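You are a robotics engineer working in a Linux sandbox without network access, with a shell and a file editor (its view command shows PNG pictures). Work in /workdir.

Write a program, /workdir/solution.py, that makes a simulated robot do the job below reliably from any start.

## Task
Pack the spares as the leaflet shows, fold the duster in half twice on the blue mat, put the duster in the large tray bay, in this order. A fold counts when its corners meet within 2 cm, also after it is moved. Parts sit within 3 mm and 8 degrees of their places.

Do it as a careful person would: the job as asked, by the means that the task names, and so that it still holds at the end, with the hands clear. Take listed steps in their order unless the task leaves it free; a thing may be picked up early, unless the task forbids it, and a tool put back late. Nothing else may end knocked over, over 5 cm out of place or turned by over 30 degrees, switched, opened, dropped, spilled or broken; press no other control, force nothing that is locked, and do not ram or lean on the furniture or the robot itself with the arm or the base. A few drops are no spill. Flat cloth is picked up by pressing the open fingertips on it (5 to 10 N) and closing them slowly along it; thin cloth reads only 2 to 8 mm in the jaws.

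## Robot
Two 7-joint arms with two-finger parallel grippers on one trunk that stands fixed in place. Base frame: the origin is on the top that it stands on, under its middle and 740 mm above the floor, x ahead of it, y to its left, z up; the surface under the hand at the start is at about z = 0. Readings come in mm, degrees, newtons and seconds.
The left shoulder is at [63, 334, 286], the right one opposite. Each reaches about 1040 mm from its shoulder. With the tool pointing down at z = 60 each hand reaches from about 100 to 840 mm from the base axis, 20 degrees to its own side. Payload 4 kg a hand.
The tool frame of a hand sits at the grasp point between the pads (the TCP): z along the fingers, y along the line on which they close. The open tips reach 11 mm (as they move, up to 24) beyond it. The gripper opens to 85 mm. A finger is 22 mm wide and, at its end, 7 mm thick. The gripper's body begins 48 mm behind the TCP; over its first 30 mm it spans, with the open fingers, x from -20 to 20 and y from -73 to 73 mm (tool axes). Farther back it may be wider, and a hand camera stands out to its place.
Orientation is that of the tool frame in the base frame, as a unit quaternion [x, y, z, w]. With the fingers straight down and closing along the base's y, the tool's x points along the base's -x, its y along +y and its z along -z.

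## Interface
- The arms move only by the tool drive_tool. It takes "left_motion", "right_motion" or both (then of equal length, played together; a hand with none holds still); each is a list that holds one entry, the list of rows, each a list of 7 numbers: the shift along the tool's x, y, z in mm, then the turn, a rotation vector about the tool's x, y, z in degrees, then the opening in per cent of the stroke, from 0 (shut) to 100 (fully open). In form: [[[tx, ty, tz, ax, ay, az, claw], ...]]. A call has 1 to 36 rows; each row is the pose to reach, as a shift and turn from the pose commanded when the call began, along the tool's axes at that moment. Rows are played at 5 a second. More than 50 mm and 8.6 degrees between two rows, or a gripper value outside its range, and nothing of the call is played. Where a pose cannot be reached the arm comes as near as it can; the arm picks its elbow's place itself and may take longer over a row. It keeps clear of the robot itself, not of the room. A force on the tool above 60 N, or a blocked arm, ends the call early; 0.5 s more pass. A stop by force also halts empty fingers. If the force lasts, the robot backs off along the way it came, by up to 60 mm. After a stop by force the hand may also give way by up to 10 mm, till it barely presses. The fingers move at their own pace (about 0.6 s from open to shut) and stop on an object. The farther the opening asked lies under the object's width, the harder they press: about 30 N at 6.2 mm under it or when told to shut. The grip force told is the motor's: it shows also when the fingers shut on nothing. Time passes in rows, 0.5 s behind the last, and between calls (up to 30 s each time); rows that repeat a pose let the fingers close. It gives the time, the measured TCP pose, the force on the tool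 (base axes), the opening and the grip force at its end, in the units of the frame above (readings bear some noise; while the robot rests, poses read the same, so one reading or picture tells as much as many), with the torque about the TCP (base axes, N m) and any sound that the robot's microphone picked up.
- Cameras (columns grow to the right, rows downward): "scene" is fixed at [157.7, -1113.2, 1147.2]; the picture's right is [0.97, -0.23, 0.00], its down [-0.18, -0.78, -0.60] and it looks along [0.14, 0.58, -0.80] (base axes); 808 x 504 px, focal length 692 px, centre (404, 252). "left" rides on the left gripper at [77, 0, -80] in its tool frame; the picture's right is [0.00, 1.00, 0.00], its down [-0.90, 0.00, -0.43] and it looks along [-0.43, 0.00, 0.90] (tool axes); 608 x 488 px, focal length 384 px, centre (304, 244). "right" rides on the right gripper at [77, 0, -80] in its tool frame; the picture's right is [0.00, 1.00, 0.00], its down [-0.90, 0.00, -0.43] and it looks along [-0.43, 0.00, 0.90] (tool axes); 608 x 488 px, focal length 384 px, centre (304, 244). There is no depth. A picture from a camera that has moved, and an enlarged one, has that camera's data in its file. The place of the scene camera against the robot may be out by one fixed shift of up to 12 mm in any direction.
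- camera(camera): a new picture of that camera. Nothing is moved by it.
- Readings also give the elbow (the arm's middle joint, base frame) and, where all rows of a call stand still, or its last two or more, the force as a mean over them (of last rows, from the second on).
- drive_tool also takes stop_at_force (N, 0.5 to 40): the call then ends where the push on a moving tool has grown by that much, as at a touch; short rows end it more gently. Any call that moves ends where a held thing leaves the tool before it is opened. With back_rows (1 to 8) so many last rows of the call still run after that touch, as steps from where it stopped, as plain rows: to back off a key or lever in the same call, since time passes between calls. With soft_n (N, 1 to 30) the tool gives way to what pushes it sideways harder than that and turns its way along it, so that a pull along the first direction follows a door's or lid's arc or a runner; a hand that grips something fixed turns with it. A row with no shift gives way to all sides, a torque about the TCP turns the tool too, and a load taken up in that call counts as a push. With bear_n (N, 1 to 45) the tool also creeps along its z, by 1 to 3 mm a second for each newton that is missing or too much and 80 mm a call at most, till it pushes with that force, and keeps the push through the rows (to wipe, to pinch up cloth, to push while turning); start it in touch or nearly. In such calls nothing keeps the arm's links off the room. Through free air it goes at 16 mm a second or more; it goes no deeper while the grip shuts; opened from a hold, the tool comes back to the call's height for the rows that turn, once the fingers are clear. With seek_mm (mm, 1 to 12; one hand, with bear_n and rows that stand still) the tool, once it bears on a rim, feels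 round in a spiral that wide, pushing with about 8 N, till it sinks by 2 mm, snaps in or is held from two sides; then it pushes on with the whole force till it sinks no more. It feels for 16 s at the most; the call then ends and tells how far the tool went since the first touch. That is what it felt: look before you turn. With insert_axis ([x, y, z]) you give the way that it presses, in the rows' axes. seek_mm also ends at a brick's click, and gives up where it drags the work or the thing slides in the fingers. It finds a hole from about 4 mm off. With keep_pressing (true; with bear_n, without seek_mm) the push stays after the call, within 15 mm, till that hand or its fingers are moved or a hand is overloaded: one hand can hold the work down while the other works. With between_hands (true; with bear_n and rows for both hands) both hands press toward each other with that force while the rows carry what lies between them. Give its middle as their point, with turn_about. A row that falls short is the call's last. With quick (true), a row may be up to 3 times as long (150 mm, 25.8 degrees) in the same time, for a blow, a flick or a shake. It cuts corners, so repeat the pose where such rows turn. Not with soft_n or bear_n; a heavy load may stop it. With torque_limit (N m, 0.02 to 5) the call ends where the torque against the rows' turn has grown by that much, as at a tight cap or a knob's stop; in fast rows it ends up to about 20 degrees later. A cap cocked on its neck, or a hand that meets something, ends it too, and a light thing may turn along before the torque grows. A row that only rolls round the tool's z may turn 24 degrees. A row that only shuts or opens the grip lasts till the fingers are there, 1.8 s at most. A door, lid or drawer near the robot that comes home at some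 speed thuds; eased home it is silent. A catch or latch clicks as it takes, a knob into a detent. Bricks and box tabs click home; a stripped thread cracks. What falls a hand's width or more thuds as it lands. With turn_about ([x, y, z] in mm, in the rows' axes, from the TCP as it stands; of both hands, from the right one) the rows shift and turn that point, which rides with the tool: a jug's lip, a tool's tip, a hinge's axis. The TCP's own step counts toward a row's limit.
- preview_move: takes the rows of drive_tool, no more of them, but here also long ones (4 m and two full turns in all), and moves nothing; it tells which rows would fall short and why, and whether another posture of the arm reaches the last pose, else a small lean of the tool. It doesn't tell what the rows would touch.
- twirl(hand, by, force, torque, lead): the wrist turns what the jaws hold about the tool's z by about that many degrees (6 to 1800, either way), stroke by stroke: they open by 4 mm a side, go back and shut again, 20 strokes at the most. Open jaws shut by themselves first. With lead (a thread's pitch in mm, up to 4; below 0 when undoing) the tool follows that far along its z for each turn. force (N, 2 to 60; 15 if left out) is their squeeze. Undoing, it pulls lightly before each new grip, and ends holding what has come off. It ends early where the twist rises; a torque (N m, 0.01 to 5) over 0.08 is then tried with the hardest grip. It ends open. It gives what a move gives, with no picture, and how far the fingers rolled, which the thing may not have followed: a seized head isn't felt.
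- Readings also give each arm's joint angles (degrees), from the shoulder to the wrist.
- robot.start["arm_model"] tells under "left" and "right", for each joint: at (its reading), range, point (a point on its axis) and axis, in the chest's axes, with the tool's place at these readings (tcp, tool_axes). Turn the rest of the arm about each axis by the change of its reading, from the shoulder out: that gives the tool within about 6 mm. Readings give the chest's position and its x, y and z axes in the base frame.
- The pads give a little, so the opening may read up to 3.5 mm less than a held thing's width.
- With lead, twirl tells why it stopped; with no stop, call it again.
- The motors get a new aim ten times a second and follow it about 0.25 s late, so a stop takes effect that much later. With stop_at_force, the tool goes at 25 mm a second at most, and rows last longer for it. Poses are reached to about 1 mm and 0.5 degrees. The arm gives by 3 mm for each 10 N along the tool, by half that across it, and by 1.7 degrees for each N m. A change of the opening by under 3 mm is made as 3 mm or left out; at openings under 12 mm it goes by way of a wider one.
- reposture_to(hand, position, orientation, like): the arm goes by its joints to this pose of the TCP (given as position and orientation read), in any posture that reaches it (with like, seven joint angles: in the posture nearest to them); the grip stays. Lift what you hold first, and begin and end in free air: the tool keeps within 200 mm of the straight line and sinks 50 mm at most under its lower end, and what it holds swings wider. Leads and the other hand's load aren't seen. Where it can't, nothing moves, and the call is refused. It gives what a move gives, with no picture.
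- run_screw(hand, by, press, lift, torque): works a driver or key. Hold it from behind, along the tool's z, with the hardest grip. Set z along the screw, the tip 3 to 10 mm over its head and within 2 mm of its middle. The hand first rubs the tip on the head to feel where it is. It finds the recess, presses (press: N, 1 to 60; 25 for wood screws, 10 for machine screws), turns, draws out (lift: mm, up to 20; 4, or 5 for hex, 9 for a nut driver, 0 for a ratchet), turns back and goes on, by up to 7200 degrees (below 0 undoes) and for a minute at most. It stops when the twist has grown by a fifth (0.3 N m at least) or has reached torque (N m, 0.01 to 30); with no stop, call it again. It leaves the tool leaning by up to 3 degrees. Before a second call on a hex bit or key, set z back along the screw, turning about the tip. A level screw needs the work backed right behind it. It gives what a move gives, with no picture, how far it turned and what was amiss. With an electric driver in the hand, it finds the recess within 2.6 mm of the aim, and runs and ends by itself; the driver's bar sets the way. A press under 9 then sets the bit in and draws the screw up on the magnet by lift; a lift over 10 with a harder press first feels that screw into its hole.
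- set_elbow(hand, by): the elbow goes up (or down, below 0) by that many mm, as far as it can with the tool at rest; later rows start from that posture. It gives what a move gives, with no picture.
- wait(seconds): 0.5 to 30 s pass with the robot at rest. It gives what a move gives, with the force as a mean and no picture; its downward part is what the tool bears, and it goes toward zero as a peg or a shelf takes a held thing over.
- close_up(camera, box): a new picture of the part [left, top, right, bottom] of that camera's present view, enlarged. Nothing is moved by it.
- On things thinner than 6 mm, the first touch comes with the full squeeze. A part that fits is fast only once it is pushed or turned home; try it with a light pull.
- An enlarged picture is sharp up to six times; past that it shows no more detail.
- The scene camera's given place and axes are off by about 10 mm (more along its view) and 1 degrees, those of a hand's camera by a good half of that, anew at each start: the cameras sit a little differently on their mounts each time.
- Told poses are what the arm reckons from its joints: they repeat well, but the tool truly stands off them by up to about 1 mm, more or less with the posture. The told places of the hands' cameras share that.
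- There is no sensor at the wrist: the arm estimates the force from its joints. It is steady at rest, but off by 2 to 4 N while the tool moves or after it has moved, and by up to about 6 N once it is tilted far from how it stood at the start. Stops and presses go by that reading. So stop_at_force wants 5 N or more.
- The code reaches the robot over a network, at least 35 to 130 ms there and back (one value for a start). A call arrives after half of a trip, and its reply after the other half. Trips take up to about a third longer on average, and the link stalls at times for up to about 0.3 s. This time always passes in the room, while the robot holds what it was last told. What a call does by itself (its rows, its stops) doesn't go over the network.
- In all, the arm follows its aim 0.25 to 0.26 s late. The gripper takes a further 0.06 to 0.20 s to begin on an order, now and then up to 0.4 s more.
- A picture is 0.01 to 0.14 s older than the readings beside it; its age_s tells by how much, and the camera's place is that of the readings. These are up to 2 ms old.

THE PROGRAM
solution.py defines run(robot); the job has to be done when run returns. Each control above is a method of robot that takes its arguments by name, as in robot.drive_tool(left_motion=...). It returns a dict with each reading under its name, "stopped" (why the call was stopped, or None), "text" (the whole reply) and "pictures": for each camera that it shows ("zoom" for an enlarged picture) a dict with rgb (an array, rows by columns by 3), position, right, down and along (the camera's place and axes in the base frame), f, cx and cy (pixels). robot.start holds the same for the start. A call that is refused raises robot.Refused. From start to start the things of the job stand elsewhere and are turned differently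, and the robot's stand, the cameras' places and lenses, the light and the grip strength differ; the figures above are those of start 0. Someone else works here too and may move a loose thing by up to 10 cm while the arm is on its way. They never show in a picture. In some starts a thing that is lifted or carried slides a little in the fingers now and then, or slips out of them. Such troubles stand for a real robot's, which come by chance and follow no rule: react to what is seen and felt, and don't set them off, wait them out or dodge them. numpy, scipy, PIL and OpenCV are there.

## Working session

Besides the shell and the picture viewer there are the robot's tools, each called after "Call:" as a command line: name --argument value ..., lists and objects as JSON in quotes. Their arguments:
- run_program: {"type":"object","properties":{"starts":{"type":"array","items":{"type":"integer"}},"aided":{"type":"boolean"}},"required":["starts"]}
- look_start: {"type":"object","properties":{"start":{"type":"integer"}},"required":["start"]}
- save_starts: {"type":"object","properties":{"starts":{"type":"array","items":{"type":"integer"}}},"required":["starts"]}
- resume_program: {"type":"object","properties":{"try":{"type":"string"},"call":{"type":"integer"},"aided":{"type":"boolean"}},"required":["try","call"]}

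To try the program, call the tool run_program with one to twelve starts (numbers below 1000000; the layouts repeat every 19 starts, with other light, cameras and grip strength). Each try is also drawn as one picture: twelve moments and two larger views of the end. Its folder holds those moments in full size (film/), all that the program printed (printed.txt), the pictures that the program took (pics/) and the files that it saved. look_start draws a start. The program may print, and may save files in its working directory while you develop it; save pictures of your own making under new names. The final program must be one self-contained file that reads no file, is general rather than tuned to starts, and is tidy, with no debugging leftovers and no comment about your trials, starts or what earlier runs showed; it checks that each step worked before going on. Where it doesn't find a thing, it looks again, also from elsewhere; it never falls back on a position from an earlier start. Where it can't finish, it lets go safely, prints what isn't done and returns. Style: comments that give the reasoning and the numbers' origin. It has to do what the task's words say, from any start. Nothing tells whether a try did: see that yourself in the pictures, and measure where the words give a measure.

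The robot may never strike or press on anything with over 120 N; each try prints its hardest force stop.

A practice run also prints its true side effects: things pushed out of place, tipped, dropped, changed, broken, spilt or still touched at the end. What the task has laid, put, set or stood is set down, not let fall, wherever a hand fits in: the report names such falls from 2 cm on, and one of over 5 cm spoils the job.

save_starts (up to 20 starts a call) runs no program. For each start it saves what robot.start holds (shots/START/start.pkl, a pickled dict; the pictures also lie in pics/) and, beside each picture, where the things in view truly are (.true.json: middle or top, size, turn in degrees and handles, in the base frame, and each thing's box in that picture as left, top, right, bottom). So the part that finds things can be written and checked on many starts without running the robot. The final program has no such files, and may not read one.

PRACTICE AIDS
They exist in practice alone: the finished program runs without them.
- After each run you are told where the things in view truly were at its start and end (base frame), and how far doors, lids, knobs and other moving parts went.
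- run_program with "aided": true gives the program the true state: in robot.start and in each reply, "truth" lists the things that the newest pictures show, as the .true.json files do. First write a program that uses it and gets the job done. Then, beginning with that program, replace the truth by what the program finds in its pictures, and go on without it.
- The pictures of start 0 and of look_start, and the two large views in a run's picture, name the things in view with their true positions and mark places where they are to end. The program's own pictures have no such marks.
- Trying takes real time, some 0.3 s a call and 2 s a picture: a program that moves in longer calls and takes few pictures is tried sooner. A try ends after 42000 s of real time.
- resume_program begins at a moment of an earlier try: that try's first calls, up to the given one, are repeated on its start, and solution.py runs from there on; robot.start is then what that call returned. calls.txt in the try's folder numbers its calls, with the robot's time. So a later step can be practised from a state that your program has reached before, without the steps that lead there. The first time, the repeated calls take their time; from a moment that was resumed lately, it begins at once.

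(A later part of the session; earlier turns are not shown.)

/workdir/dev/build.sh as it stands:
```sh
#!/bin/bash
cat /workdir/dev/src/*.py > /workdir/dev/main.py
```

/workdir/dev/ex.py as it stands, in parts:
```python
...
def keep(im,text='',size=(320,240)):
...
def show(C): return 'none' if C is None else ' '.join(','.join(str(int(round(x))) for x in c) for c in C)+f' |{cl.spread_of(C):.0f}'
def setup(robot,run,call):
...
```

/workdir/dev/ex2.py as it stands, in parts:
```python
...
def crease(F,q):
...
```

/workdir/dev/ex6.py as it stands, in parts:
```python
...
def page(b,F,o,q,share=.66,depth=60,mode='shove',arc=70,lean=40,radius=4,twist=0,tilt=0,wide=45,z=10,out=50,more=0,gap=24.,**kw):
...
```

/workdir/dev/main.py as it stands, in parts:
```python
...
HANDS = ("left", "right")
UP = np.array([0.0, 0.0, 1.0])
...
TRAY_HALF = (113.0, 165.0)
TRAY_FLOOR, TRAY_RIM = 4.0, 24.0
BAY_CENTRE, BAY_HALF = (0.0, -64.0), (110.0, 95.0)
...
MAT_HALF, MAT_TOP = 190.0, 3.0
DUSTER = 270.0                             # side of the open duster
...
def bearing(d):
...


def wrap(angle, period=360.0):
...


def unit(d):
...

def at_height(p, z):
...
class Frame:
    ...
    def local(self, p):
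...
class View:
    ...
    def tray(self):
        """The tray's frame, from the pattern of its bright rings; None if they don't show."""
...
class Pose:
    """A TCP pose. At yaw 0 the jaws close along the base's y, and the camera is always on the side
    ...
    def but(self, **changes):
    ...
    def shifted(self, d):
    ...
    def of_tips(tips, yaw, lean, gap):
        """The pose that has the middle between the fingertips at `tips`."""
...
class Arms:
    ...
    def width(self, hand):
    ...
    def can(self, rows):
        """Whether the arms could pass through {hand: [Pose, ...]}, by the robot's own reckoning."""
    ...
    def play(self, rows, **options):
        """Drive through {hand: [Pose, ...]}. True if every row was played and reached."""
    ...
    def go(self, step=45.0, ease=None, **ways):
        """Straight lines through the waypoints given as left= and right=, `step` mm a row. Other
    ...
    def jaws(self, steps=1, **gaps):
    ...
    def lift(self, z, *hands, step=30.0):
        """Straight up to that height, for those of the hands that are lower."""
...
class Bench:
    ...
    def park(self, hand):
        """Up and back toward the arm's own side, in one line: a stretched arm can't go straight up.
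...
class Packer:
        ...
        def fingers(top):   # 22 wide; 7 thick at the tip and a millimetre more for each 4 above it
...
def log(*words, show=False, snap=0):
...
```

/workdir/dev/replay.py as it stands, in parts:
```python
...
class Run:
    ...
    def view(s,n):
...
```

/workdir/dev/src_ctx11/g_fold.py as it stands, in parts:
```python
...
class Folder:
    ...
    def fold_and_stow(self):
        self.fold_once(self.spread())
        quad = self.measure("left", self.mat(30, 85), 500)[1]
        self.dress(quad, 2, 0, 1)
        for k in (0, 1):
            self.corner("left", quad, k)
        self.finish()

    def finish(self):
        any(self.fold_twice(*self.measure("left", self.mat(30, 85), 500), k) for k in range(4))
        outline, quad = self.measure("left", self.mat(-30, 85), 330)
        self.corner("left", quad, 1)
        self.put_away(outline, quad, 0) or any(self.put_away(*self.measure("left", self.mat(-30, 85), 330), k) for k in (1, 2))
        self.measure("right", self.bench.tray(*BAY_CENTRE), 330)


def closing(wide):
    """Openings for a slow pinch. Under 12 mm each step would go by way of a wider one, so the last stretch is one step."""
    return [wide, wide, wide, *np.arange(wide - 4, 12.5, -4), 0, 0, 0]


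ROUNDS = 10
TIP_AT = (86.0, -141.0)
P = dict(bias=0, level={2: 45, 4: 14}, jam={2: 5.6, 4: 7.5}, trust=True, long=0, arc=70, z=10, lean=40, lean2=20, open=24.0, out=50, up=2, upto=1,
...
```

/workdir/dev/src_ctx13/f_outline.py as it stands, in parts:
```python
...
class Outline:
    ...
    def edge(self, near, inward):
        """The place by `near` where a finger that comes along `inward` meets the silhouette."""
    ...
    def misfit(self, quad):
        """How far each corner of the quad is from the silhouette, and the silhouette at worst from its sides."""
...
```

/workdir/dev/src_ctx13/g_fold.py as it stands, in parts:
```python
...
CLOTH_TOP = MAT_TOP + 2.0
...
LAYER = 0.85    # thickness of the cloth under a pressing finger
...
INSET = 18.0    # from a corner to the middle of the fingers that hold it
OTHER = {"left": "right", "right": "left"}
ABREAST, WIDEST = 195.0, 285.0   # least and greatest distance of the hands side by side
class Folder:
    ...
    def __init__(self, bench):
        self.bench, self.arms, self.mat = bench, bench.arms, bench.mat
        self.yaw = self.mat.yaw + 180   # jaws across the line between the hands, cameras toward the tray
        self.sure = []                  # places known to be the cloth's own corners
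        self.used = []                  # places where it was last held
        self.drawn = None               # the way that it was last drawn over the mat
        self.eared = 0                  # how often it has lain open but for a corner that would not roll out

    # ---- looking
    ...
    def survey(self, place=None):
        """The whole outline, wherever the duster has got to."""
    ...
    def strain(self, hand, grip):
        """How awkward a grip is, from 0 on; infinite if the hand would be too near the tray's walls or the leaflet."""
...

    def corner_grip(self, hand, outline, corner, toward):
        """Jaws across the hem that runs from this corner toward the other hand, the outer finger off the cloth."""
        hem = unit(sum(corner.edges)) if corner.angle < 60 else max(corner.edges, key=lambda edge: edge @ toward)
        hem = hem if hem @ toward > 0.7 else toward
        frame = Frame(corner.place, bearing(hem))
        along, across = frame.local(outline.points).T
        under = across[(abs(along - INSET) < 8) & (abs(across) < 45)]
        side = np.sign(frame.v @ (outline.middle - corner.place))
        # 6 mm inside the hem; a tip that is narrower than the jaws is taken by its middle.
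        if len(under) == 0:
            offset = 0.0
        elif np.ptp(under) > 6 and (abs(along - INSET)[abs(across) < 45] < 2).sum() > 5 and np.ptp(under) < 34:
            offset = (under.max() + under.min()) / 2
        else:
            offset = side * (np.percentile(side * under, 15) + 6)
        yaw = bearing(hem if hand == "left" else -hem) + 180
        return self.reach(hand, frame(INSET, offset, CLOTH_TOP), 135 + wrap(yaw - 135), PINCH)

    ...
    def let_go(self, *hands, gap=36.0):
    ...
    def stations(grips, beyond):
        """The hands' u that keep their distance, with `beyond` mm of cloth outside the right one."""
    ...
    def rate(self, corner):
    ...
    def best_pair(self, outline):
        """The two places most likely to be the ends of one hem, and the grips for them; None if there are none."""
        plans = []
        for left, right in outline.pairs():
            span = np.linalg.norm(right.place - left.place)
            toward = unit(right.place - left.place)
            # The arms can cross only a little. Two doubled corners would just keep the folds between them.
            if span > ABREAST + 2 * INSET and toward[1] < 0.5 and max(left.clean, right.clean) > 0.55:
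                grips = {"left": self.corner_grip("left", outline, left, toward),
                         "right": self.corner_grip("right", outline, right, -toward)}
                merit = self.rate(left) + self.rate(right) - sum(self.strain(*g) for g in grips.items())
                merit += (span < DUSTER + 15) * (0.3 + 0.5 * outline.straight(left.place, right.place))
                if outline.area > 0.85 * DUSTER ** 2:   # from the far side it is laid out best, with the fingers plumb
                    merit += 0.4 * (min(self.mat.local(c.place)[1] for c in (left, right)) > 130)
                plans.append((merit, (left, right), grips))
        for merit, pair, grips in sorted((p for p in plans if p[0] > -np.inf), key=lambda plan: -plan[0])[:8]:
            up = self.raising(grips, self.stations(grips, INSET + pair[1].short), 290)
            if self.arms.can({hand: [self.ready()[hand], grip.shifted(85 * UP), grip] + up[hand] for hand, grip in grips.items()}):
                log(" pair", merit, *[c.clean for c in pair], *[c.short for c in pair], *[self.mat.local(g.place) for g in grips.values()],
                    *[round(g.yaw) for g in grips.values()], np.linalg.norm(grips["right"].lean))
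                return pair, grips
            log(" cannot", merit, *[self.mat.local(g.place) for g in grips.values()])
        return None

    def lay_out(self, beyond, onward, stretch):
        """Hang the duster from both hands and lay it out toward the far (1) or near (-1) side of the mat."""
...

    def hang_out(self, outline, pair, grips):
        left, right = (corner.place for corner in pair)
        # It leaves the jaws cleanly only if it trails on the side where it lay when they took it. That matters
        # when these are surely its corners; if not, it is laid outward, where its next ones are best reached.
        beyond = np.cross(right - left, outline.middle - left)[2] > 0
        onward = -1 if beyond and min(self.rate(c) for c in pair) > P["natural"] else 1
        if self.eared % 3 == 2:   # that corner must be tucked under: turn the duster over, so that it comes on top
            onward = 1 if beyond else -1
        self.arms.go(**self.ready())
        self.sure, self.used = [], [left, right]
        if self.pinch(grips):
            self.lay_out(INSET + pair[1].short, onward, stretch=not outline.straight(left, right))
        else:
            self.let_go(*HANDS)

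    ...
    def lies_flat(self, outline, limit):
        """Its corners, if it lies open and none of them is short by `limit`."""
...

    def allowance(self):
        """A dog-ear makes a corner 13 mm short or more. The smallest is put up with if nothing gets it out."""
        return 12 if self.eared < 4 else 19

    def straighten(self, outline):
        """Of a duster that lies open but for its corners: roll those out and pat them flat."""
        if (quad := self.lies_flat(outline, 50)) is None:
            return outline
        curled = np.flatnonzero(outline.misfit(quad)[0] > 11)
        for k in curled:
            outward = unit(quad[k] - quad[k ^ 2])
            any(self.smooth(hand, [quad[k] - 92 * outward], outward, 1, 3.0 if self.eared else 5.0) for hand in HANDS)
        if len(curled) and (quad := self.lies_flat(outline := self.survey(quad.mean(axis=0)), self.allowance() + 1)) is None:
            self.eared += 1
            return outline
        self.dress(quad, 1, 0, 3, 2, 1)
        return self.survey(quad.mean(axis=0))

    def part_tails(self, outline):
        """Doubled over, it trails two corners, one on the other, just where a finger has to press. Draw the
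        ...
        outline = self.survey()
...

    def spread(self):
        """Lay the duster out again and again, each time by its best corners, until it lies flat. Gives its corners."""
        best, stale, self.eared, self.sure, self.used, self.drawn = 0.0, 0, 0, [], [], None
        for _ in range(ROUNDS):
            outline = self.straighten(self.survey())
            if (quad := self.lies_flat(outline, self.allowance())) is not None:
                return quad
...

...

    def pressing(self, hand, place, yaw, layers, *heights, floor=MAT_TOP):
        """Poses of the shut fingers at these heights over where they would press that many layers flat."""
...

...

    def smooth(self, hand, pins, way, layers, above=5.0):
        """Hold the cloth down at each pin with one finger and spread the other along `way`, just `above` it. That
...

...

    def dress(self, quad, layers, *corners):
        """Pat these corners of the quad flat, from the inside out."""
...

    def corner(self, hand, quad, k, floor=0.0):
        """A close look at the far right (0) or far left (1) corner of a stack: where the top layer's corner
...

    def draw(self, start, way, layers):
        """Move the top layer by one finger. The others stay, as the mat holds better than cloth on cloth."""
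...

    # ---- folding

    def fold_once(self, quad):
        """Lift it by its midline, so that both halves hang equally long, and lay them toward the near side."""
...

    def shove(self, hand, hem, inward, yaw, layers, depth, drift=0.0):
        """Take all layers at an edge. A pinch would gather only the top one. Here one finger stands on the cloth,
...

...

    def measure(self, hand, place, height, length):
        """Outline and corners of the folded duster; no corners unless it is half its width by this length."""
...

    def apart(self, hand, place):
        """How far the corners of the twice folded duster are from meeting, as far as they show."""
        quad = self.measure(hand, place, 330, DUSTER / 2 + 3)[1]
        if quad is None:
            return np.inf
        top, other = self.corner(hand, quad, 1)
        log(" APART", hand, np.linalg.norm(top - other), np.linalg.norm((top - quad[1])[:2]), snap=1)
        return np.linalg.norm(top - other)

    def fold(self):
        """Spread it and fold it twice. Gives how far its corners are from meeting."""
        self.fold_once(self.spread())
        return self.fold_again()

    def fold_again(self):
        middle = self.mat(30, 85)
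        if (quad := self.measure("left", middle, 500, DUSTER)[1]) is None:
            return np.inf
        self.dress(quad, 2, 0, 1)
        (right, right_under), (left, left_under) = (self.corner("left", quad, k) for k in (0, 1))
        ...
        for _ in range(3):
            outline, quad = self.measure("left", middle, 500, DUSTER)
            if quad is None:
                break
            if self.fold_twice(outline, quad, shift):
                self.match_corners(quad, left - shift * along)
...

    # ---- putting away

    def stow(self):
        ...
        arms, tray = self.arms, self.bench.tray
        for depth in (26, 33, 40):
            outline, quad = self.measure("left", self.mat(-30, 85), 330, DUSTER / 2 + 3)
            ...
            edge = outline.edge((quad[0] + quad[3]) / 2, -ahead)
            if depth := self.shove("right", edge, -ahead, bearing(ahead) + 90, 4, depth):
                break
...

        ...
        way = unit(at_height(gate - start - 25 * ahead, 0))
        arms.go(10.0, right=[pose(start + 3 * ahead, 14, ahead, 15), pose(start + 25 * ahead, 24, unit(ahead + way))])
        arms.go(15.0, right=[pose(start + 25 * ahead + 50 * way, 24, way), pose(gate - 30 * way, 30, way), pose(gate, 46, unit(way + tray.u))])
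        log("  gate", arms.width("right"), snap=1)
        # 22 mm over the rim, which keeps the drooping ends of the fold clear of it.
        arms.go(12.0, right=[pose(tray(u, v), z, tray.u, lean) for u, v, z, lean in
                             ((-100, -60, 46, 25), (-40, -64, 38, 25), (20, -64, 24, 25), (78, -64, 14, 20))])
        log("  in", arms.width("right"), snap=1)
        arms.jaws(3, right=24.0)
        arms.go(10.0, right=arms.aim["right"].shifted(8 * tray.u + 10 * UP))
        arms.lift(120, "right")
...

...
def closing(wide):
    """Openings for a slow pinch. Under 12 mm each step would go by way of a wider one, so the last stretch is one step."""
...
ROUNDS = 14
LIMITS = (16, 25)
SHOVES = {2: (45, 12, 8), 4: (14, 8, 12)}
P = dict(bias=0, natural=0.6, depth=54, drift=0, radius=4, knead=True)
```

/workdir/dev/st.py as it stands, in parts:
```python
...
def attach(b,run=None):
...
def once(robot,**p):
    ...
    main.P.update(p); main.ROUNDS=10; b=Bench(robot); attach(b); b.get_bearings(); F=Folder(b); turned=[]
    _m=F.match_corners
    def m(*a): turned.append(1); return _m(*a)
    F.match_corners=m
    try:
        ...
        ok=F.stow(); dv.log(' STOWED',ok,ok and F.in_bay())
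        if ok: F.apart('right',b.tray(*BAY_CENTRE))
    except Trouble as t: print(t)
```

```bash
cd /workdir; python3 - <<'E'
import re
p='dev/src/g_fold.py'; s=open(p).read()
def cut(a,b,new):
    global s
    i=s.index(a); j=s.index(b,i); s=s[:i]+new+s[j:]
def rep(a,b):
    global s
    assert s.count(a)==1,(a,s.count(a)); s=s.replace(a,b)
# insets
rep('def corner_grip(self, hand, outline, corner, toward):','def corner_grip(self, hand, outline, corner, toward, inset=INSET):')
rep('(abs(along - INSET) < 8)','(abs(along - inset) < 8)'); rep('(abs(along - INSET)[abs(across)','(abs(along - inset)[abs(across)'); rep('frame(INSET, offset, CLOTH_TOP)','frame(inset, offset, CLOTH_TOP)')
cut('                grips = {"left": self.corner_grip("left", outline, left, toward),','                merit = self.rate(left)','''                # A grip creases the corner beside it. Once the duster is open, they are taken as far off as there is room for.
                inset = min((span - ABREAST) / 2, 2 * INSET if outline.area > 0.85 * DUSTER ** 2 else INSET)
                grips = {"left": self.corner_grip("left", outline, left, toward, inset),
                         "right": self.corner_grip("right", outline, right, -toward, inset)}
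''')
rep('plans.append((merit, (left, right), grips))','plans.append((merit, (left, right), grips, inset + right.short))')
rep('for merit, pair, grips in sorted(','for merit, pair, grips, overhang in sorted(')
rep('self.stations(grips, INSET + pair[1].short), 290)','self.stations(grips, overhang), 290)')
rep('return pair, grips\n','return pair, grips, overhang\n')
rep('def hang_out(self, outline, pair, grips):','def hang_out(self, outline, pair, grips, overhang):')
rep('self.lay_out(INSET + pair[1].short, onward','self.lay_out(overhang, onward')
rep('''        if self.eared % 3 == 2:   # that corner must be tucked under: turn the duster over, so that it comes on top
            onward = 1 if beyond else -1
''','')
rep('''        self.eared = 0                  # how often it has lain open but for a corner that would not roll out
''','')
cut('    def allowance(self):','    def part_tails','''    def straighten(self, outline):
        """Of a duster that lies open but for its corners: get those out, be they folded over or tucked under."""
        for mend, least in ((self.roll_out, 8), (self.untuck, 11), (self.roll_out, 11)):
            if (quad := self.lies_flat(outline, 45)) is None or (short := outline.misfit(quad)[0]).max() < least:
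                break
            for k in np.flatnonzero(short >= least):
                mend(quad[k], outward(quad, k), short[k], 1)
            outline = self.survey(quad.mean(axis=0))
        return outline

''')
rep('''    def spread(self):''','''    def spread(self):''')
rep('best, stale, self.eared, self.sure, self.used, self.drawn = 0.0, 0, 0, [], [], None\n        for _ in range(ROUNDS):','best, stale, self.used, self.drawn = 0.0, 0, [], None\n        for rounds in range(ROUNDS):')
rep('''            if (quad := self.lies_flat(outline, self.allowance())) is not None:''','''            if (quad := self.lies_flat(outline, 13 + rounds / 2)) is not None:   # a curl that stays is put up with in the end''')
cut('    def pressing(self','    def smooth(self','''    def pressing(self, hand, place, yaw, layers, height):
        """The pose of the shut fingers at this height over where they would press that many layers flat."""
        in_tray = np.all(abs(self.bench.tray.local(place)) < TRAY_HALF)
        floor = TRAY_FLOOR if in_tray else MAT_TOP * (abs(self.mat.local(place)).max() < MAT_HALF + 6)
        lean = np.linalg.norm(self.reach(hand, at_height(place, floor), yaw, way=-self.mat.v).lean)
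        touch = floor + LAYER * layers + 7 * np.sin(np.radians(lean))   # leaning, they touch with an edge
        return self.reach(hand, at_height(place, touch + height), yaw, way=-self.mat.v)

    def stroke(self, origin, way, layers, path, step):
        """Take the shut fingers of either hand along a path of (distance from `origin` along `way`, height).
        The arm gives 3 mm at 10 N, so that a height of -1 presses lightly and one of -3 firmly."""
        square = sorted((y for y in bearing(way) + (-90, 90, 270, 450) if -25 < y < 295), key=lambda y: abs(y - 135))
        for hand in HANDS:
            self.bench.park(OTHER[hand])
            for yaw in (*square, self.yaw):
                rows = [self.pressing(hand, origin + d * way, yaw, layers, z)
                        for d, z in ((path[0][0], 70), (path[0][0], 25), *path, (path[-1][0], 25))]
                if self.strain(hand, rows[len(rows) // 2]) < np.inf and self.arms.can({hand: [rows[0], rows[2], rows[-2]]}):
                    self.arms.go(**{hand: rows[:2]})
                    self.arms.go(step, -self.mat.v, **{hand: rows[2:]})
                    self.arms.lift(110, hand)
                    return
        log("  no stroke")

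    def roll_out(self, corner, way, short, layers):
        """Pat toward a corner in low hops. The hops lift a dog-ear over, and the pats take out its crease.
        A plain stroke would not do: the cloth clings to the fingers and pleats ahead of them."""
        reach = max(2 * short + 15, 37)
        stops, hop = np.linspace(-reach, -4, int(reach / 12) + 1, retstep=True)
        path = [(d + ahead, z) for d in stops for ahead, z in ((0, 6), (0, 2), (0, -3), (0, -3), (0, 2.5), (hop / 2, 6))]
        self.stroke(corner, way, layers, path[:-1], 8.0)
        log("  rolled", short, snap=1)

    def untuck(self, corner, way, short, layers):
        """Press on a corner that is tucked under and draw it inward: its tip clings to what is below and comes
        out behind the fingers. Then step back onto the tip and draw it out to its place."""
        on, off = -0.9 * short - 7, -2.9 * short - 11
        self.stroke(corner, way, layers, [(on, 2), (on, -1), (on, -1), (off, -1), (off, -1), (off, 5), (off + short, 5),
                                          (off + short, -2), (off + short, -2), (-7, -1), (-7, -3), (-7, -3)], 4.0)
        log("  untucked", short, snap=1)

    def draw(self, start, way, layers):
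        """Move the top layer by one finger. The others stay, as the mat holds better than cloth on cloth."""
        by = np.linalg.norm(way)
        self.stroke(start, way / by, layers, [(0, 8), (0, 2), (0, -1), (0, -1), (by, -1), (by, -1)], 8.0)

''')
cut('    def dress(self','    def corner(self','')
i=s.index('    def draw(self',s.index('    def corner(self')); j=s.index('    # ---- folding'); s=s[:i]+s[j:]
cut('    def shove(self','    def measure(self','''    def take_edge(self, hand, edge, inward, layers, depth, draw, outer):
        """Take all layers at an edge, where a pinch would gather only the top one. One finger presses on them and
        draws the top layer inward by `draw`, till it stands at `depth` from the edge. Then the other comes down
        at `outer` from the edge, on the bared bottom layer or on the mat, and brings that up to the first."""
        arms, yaw = self.arms, 135 + wrap(bearing(inward) - 45, 180)
        high, low = LAYER * layers, LAYER * (outer > 0)

        def pose(inner, gap, level, z):   # the hand rolls so that the outer finger is on that level
            tips = at_height(edge, MAT_TOP + (high + level) / 2 + z) + (inner - max(gap, 8) / 2) * inward
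            return Pose.of_tips(tips, yaw, np.degrees((high - level) / (max(gap, 14) + 7)) * inward, gap)
        wide = depth - outer
        down = [pose(depth - draw, wide, low + 5, z) for z in (60, 10, 3, -1, -1)]
        shut = [pose(depth, gap, low, -1.8) for gap in (wide, *closing(wide))]
        self.bench.park(OTHER[hand])
        if not arms.can({hand: [down[0], down[-1], shut[-1]]}):
            log("  no take")
            return False
        arms.go(**{hand: down[0]})
        arms.go(8.0, **{hand: down[1:]})
        arms.go(4.0, **{hand: [pose(depth, wide, low + 5, -1)] * 2})
        arms.play({hand: shut}, bear_n=7)
        arms.go(3.0, **{hand: [arms.aim[hand].but(gap=0.0).shifted(4 * UP)] * 3})
        log("  taken", draw, arms.width(hand), snap=1)
        if arms.width(hand) > 2.2:   # the top layer alone, doubled, reads 2 mm at most
            return True
        self.let_go(hand)
        return False

    def fold_twice(self, outline, quad, shift):
        """Turn the right end over onto the left one like a page. The top layer's corners lie `shift` to the
        right of the bottom one's. False if it wasn't got hold of."""
        arms, share = self.arms, 0.66   # held nearer the open side, which would otherwise trail behind
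        start, end = (share * far + (1 - share) * near for far, near in ((quad[0], quad[3]), (quad[1], quad[2])))
        along = unit(end - start)
        start = outline.edge(start, along) + max(share * shift - 2, 0) * along
        depth = 56   # enough for both layers to arch up between the fingers without kinking
        if not self.take_edge("left", start, along, 2, depth, max(15 + share * shift, 6), 9):
            return False
        held, hinge = arms.aim["left"].but(gap=0.0), at_height((start + end) / 2, 0)
        radius = (end - start) @ along / 2 - depth + P["radius"]
        arms.go(8.0, left=[held.shifted(3 * along + 15 * UP), held.shifted(20 * along + 45 * UP)])
        # The fingers lean over with the page, so that the hem flops outward when they open.
        arms.go(12.0, left=[Pose.of_tips(hinge - radius * np.cos(np.pi * t) * along + (8 + 10 * t + 70 * np.sin(np.pi * t)) * UP,
                                         held.yaw, -40 * t * along, 0.0) for t in np.linspace(0, 1, 9)[2:]])
        arms.jaws(2, left=24.0)
        out = arms.aim["left"].but(lean=-20 * along)
        arms.go(6.0, left=[out.shifted(50 * along + 2 * UP), out.shifted(55 * along + 60 * UP)])
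        log("  turned", snap=1)
        return True

''')
cut('    def apart(self','    def fold(self','''    def apart(self, hand, place):
        """How far the corners of the twice folded duster are from meeting, as far as they show."""
        quad = self.measure(hand, place, 330, DUSTER / 2 + 3)[1]
        if quad is None:
            return np.inf
        top, other = self.corner(hand, quad, 1)
        self.sure = [top]
        log(" APART", hand, np.linalg.norm(top - other), np.linalg.norm((top - quad[1])[:2]), snap=1)
        return max(np.linalg.norm((top - p)[:2]) for p in (other, quad[1]))

''')
cut('        self.dress(quad, 2, 0, 1)','    # ---- putting away','''        for k in (0, 1):
            self.roll_out(quad[k], outward(quad, k), outline.misfit(quad)[0][k], 2)
        for _ in range(3):
            outline, quad = self.measure("left", middle, 500, DUSTER)
            if quad is None:
                break
            (right, right_under), (left, left_under) = (self.corner("left", quad, k) for k in (0, 1))
            along = unit(quad[0] - quad[1])
            shift = (right - right_under + left - left_under) @ along   # the bottom layer shows at one end only
            log(" shift", shift)
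            if max(np.linalg.norm(right - right_under), np.linalg.norm(left - left_under)) > 22:
                break
            if self.fold_twice(outline, quad, shift):
                top = self.corner("left", quad, 1)[0]
                self.roll_out(quad[1], outward(quad, 1), min(np.linalg.norm((top - quad[1])[:2]) / 2, 30), 4)
                return self.apart("left", (quad[1] + quad[2]) / 2 + DUSTER / 4 * along)
        return np.inf

''')
rep('''        if (quad := self.measure("left", middle, 500, DUSTER)[1]) is None:
            return np.inf
''','''        outline, quad = self.measure("left", middle, 500, DUSTER)
        if quad is None:
            return np.inf
''')
rep('''        self.fold_once(self.spread())
''','''        self.fold_once(self.spread())
        self.sure = []
''')
rep('for depth in (26, 33, 40):','depth = 28 + P["stand"]\n        for _ in range(3):')
rep('''            if depth := self.shove("right", edge, -ahead, bearing(ahead) + 90, 4, depth):''','''            # Drawing the top back stands the fold up, so that the jaws take it by its very crease.
            if self.take_edge("right", edge, -ahead, 4, depth, P["stand"], -12):''')
cut('        arms.go(10.0, right=[pose(start + 3 * ahead, 14','        log("  gate"','''        arms.go(10.0, right=[pose(start + 3 * ahead, 14, ahead, 15), pose(start + 25 * ahead, 20, unit(ahead + way))])
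        arms.go(15.0, right=[pose(start + 25 * ahead + 50 * way, 20, way), pose(gate - 30 * way, 30, way), pose(gate, 46, unit(way + tray.u))])
''')
rep('((-100, -60, 46, 25), (-40, -64, 38, 25), (20, -64, 24, 25), (78, -64, 14, 20))','((-100, -60, 46, 25), (-40, -64, 38, 25), (0, -64, 24, 25), (60, -64, 14, 35))')
rep('shifted(8 * tray.u + 10 * UP)','shifted(14 * tray.u + 10 * UP)')
rep('''        log("  in", arms.width("right"), snap=1)
''','')
rep('''SHOVES = {2: (45, 12, 8), 4: (14, 8, 12)}
P = dict(bias=0, natural=0.6, depth=54, drift=0, radius=4, knead=True)''','P = dict(bias=0, natural=0.6, radius=7, stand=17)')
open(p,'w').write(s)
p='dev/src/f_outline.py'; s=open(p).read()
s+='''

def outward(quad, k):
    """The way that halves a quad's corner."""
    return unit(unit(quad[k] - quad[k ^ 1]) + unit(quad[k] - quad[3 - k]))
'''
open(p,'w').write(s)
p='dev/st.py'; s=open(p).read()
rep('''    _m=F.match_corners
    def m(*a): turned.append(1); return _m(*a)
    F.match_corners=m''','''    _m=F.fold_twice
    def m(*a): r=_m(*a); r and turned.append(1); return r
    F.fold_twice=m''')
rep("if ok: F.apart('right',b.tray(*BAY_CENTRE))","""if ok:
            F.apart('right',b.tray(*BAY_CENTRE)); q=F.measure('right',b.tray(*BAY_CENTRE),330,138)[1]
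            if q is not None:
                w=unit(q[1]-q[0]); F.stroke(q[0]+14*unit(q[3]-q[0]),w,4,[(d,z) for d in(8,26,44) for z in(20,6,2,-3,-3,20)],12.); dv.log('  nose patted',snap=1)""")
open(p,'w').write(s)
E
bash dev/build.sh; python3 -m pyflakes dev/main.py 2>/dev/null | head; grep -n "eared\|allowance\|self.pat(\|self.dress\|self.smooth" dev/main.py
cat > solution.py <<'E'
import sys; sys.path.insert(0,'/workdir/dev')
from ex7 import *
def run(robot):
    b,F,a,mat=setup(robot,'158_start12',111); attach(b)
    o=F.straighten(F.survey()); keep(o.view.rgb[:456]); F.hang_out(o,*F.best_pair(o)); o=F.survey(); F.lies_flat(o,12); keep(o.view.rgb[:456])
    print('\n'.join(l[:130] for l in dv.LOG))
E
```

```text
(no output)
```

Call:
resume_program --try "158_start12" --call 111 --aided true

```text
start 12: the program ran to its end; ended at 335 s after 46 calls; force stops 0; side effects: none; picture: runs/174_start12/film.png
truly, at the start (base frame, mm): spares tray middle [354.0, -403.0, 12.0], turned -45.0 degrees; red wire nozzle middle [525.0, -610.0, 23.0], turned -6.0 degrees; yellow wire nozzle middle [372.0, -655.0, 23.0], turned -81.0 degrees; green wire nozzle middle [570.0, -536.0, 23.0], turned -37.0 degrees; spare sensor middle [568.0, -404.0, 23.0], turned -69.0 degrees; oil dropper middle [628.0, -465.0, 37.0], turned -70.0 degrees; grease pot middle [453.0, -646.0, 16.0], turned -52.0 degrees; test wire spool middle [482.0, -499.0, 17.0], turned -47.0 degrees; fuse pack middle [417.0, -584.0, 16.0], turned -64.0 degrees; duster middle [148.0, -157.0, 23.0], its own corners [[51.0, -182.0, 16.0], [137.0, -205.0, 5.0], [158.0, -205.0, 18.0], [185.0, -83.0, 4.0]], 24% lying open; blue mat top [124.0, -166.0, 3.0], turned -45.0 degrees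; large tray bay top [309.0, -448.0, 4.0], turned -45.0 degrees; leaflet middle [591.0, -110.0, 133.0], turned -61.0 degrees
truly, at the end (base frame, mm): spares tray middle [354.0, -403.0, 12.0], turned -45.0 degrees; red wire nozzle middle [525.0, -610.0, 23.0], turned -6.0 degrees; yellow wire nozzle middle [372.0, -655.0, 23.0], turned -81.0 degrees; green wire nozzle middle [570.0, -536.0, 23.0], turned -37.0 degrees; spare sensor middle [568.0, -404.0, 23.0], turned -69.0 degrees; oil dropper middle [628.0, -465.0, 37.0], turned -70.0 degrees; grease pot middle [453.0, -646.0, 16.0], turned -52.0 degrees; test wire spool middle [482.0, -499.0, 17.0], turned -47.0 degrees; fuse pack middle [417.0, -584.0, 16.0], turned -64.0 degrees; duster middle [193.0, -136.0, 5.0], its own corners [[195.0, -330.0, 4.0], [3.0, -136.0, 4.0], [189.0, 46.0, 3.0], [383.0, -133.0, 1.0]], 97% lying open; blue mat top [124.0, -166.0, 3.0], turned -45.0 degrees; large tray bay top [309.0, -448.0, 4.0], turned -45.0 degrees
 truth 160,-73,4 -107,-69,4 -114,193,9 138,176,4 |382 0.95
 flat? 0.98 [265.8 272.6 269.5 269.3] [14.5  3.1  9.   8.1] 10.2 0.95
  rolled 14.5 160,-73,4 -107,-69,4 -114,193,9 139,177,4 |382
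  rolled 8.96 160,-73,4 -110,-82,4 -114,191,9 139,177,4 |381
  rolled 8.09 161,-81,4 -110,-82,4 -114,191,9 139,177,4 |387
 truth 161,-81,4 -110,-82,4 -114,191,9 139,177,4 |387 0.96
 flat? 1.01 [265.6 277.  273.1 268.8] [13.4  2.1  4.6  0.9] 8.88 0.96
  untucked 13.37 164,-80,4 -110,-82,4 -114,192,9 161,196,2 |388
 truth 164,-80,4 -110,-82,4 -114,192,9 161,196,2 |388 0.99
 flat? 1.03 [274.1 273.9 274.5 275.6] [4.6 0.7 5.  0.9] 3.15 0.96
 pair 3.13 0.84 0.89 0 30 [-88.2 185.9] [106.9 190.8] 134 136 0
  pinched ('l', 28, 2.4) ('r', 28, 0.0)
 truth 164,-66,4 -109,-64,4 -107,196,3 157,207,1 |380 0.97
 flat? 1 [271.9 266.5 273.3 273.9] [6.2 5.3 5.1 2.6] 8.16 0.95
```

```bash
cd /workdir; python3 dev/shots.py 1.6 4 '174_*'
```

```text
(no output)
```

View /workdir/tmp/m.png

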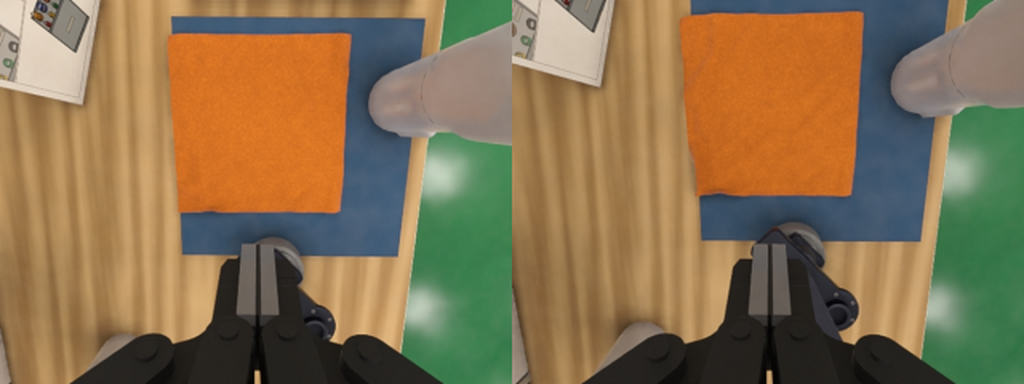

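```bash
cd /workdir && cat solution.py && cat dev/build.sh && wc -l dev/src/*.py && cat dev/st.py
```

```text
import sys; sys.path.insert(0,'/workdir/dev')
from ex7 import *
def run(robot):
    b,F,a,mat=setup(robot,'158_start12',111); attach(b)
    o=F.straighten(F.survey()); keep(o.view.rgb[:456]); F.hang_out(o,*F.best_pair(o)); o=F.survey(); F.lies_flat(o,12); keep(o.view.rgb[:456])
    print('\n'.join(l[:130] for l in dv.LOG))
#!/bin/bash
cat /workdir/dev/src/*.py > /workdir/dev/main.py
   118 dev/src/a_head.py
   312 dev/src/b_see.py
   178 dev/src/c_move.py
   108 dev/src/d_bench.py
   406 dev/src/e_pack.py
   145 dev/src/f_outline.py
   564 dev/src/g_fold.py
    49 dev/src/z_run.py
  1880 total
"""dev: statistics harness for whole cloth runs (truth at each snap, corners listed top layer first)"""
import sys; sys.path.insert(0,'/workdir/dev')
from ex import *
ORD=[None]; B=[None]; SV0=[]; SIDES=['turned','gate']
def corners(r=None):
    t=cl.TRUTH[0] if r is None else next((t for t in r.get('truth',[]) if t['name']=='duster'),None)
    return np.array(t['own_corners']) if t and 'own_corners' in t else None
def text(C):
    if C is None: return ''
    b=B[0]; C=C if ORD[0] is None else C[ORD[0]]
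    return show(np.c_[b.mat.local(C),C[:,2]])
def snap(name,s):
    b=B[0]
    if isinstance(s,View):
        C=corners(); name=name.strip()
        if C is not None and ORD[0] is not None and name in('tip','corner') and cl.spread_of(C)<60:
            keep(s.plan(s.rgb,Frame(C.mean(0),b.mat.yaw+90),10,64,.4)[40:280,:320],f'{dv.start_no()}:{dv.CALLS[0]} {name} {cl.spread_of(C):.0f}')
        elif name=='raised': keep(s.rgb,f'{dv.start_no()}:{dv.CALLS[0]} {name}')
        return text(C)
    if name.strip() in('measure','APART'): return text(corners())
    if name.strip() in SIDES:
        if not SV0: SV0.append(View(b.robot.camera(camera='scene')['pictures']['scene']))
        h='left' if name.strip()=='turned' else 'right'
        x,y=SV0[0].project(at_height(b.arms.measured(h).place-40*b.mat.u,20)); r=b.robot.close_up(camera='scene',box=[int(x-80),int(y-60),int(x+80),int(y+60)])
        keep(r['pictures']['zoom']['rgb'],f'{dv.start_no()}:{dv.CALLS[0]} '+name); return text(corners(r))
    return text(corners(b.robot.camera(camera='scene'))) if cl.TRUTH[0] else ''
_fold_once=Folder.fold_once
def fold_once(s,quad,*a):
    C=corners()
    if C is not None: ORD[0]=[int(np.linalg.norm(C-quad[k],axis=1).argmin()) for k in(3,0,1,2)]
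    dv.log(' FLAT',round(s.arms.now['time_s']),text(C)); pickle.dump(ORD[0],open('ord.pkl','wb'))
    return _fold_once(s,quad,*a)
import pickle
Folder.fold_once=fold_once
def attach(b,run=None):
    B[0]=b; dv.SNAP[0]=snap; dv.QUIET=True
    if run: ORD[0]=pickle.load(open(f'/workdir/runs/{run}/ord.pkl','rb')); pickle.dump(ORD[0],open('ord.pkl','wb'))
def probe(F,hand,yaw,spots,floor,deep=-1.5):
    a=F.arms; out=[]
    rows=[F.pressing(hand,s,yaw,0,16,7,deep,deep,floor=floor) for s in spots]
    a.go(**{hand:rows[0][0].shifted(50*UP)}); a.go(**{hand:rows[0][0]})
    last=rows[0][0]
    for r in rows:
        a.play({hand:[last]+r}); last=r[0]
        m=a.measured(hand); out.append((m.place[2]+m.turn.apply(24*UP)[2]-floor,a.force(hand)[2]))
    a.play({hand:[last]}); a.lift(110,hand)
    return np.array(out)
def endscan(F):
    b=F.bench; tray=b.tray
    o=F.view_of('right',tray(*BAY_CENTRE),330)
    if not o.area or tray.local(o.middle)[0]<-100: return
    q=o.quad(tray.yaw); c=q[3]; inward=unit(q[1]-q[3]); C=corners()
    if np.any(abs(tray.local(c)-BAY_CENTRE)>(95,85)): return
    ds=(-8,70,52,40,30,22,16,10,4)
    z=probe(F,'right',bearing(inward)-90,[c+(d-7)*inward for d in ds],TRAY_FLOOR)
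    f=Frame(c,bearing(inward)); C=C[ORD[0]]
    dv.log(' scan',' '.join(f'{x:.0f},{y:.0f},{h:.0f}' for (x,y),h in zip(f.local(C),C[:,2])),f'|{cl.spread_of(C):.0f} z',' '.join(f'{d}:{h-z[0,0]:.1f}' for d,(h,_) in zip(ds,z)))
    F.view_tip(c,'scanned')

def whole(robot,pack=True,**p):
    """the real program, with logging"""
    main.P.update(p); init=main.Bench.__init__
    def hook(s,r): init(s,r); attach(s)
    main.Bench.__init__=hook
    if pack: return main.run(robot)
    b=Bench(robot); b.get_bearings()
    try: main.fold_and_stow(b,None); print('done')
    except Trouble as t: print(t)


def once(robot,**p):
    """cloth only; fold 1 is repeated once if need be, and whatever comes of fold 2 is stowed"""
    main.P.update(p); main.ROUNDS=10; b=Bench(robot); attach(b); b.get_bearings(); F=Folder(b); turned=[]
    _m=F.fold_twice
    def m(*a): r=_m(*a); r and turned.append(1); return r
    F.fold_twice=m
    try:
        for k in range(2):
            d=F.fold()
            if turned: break
            dv.log(' REDO',round(b.arms.now['time_s']))
        else: return
        ok=F.stow(); dv.log(' STOWED',ok,ok and F.in_bay())
        if ok:
            F.apart('right',b.tray(*BAY_CENTRE)); q=F.measure('right',b.tray(*BAY_CENTRE),330,138)[1]
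            if q is not None:
                w=unit(q[1]-q[0]); F.stroke(q[0]+14*unit(q[3]-q[0]),w,4,[(d,z) for d in(8,26,44) for z in(20,6,2,-3,-3,20)],12.); dv.log('  nose patted',snap=1)
    except Trouble as t: print(t)
```

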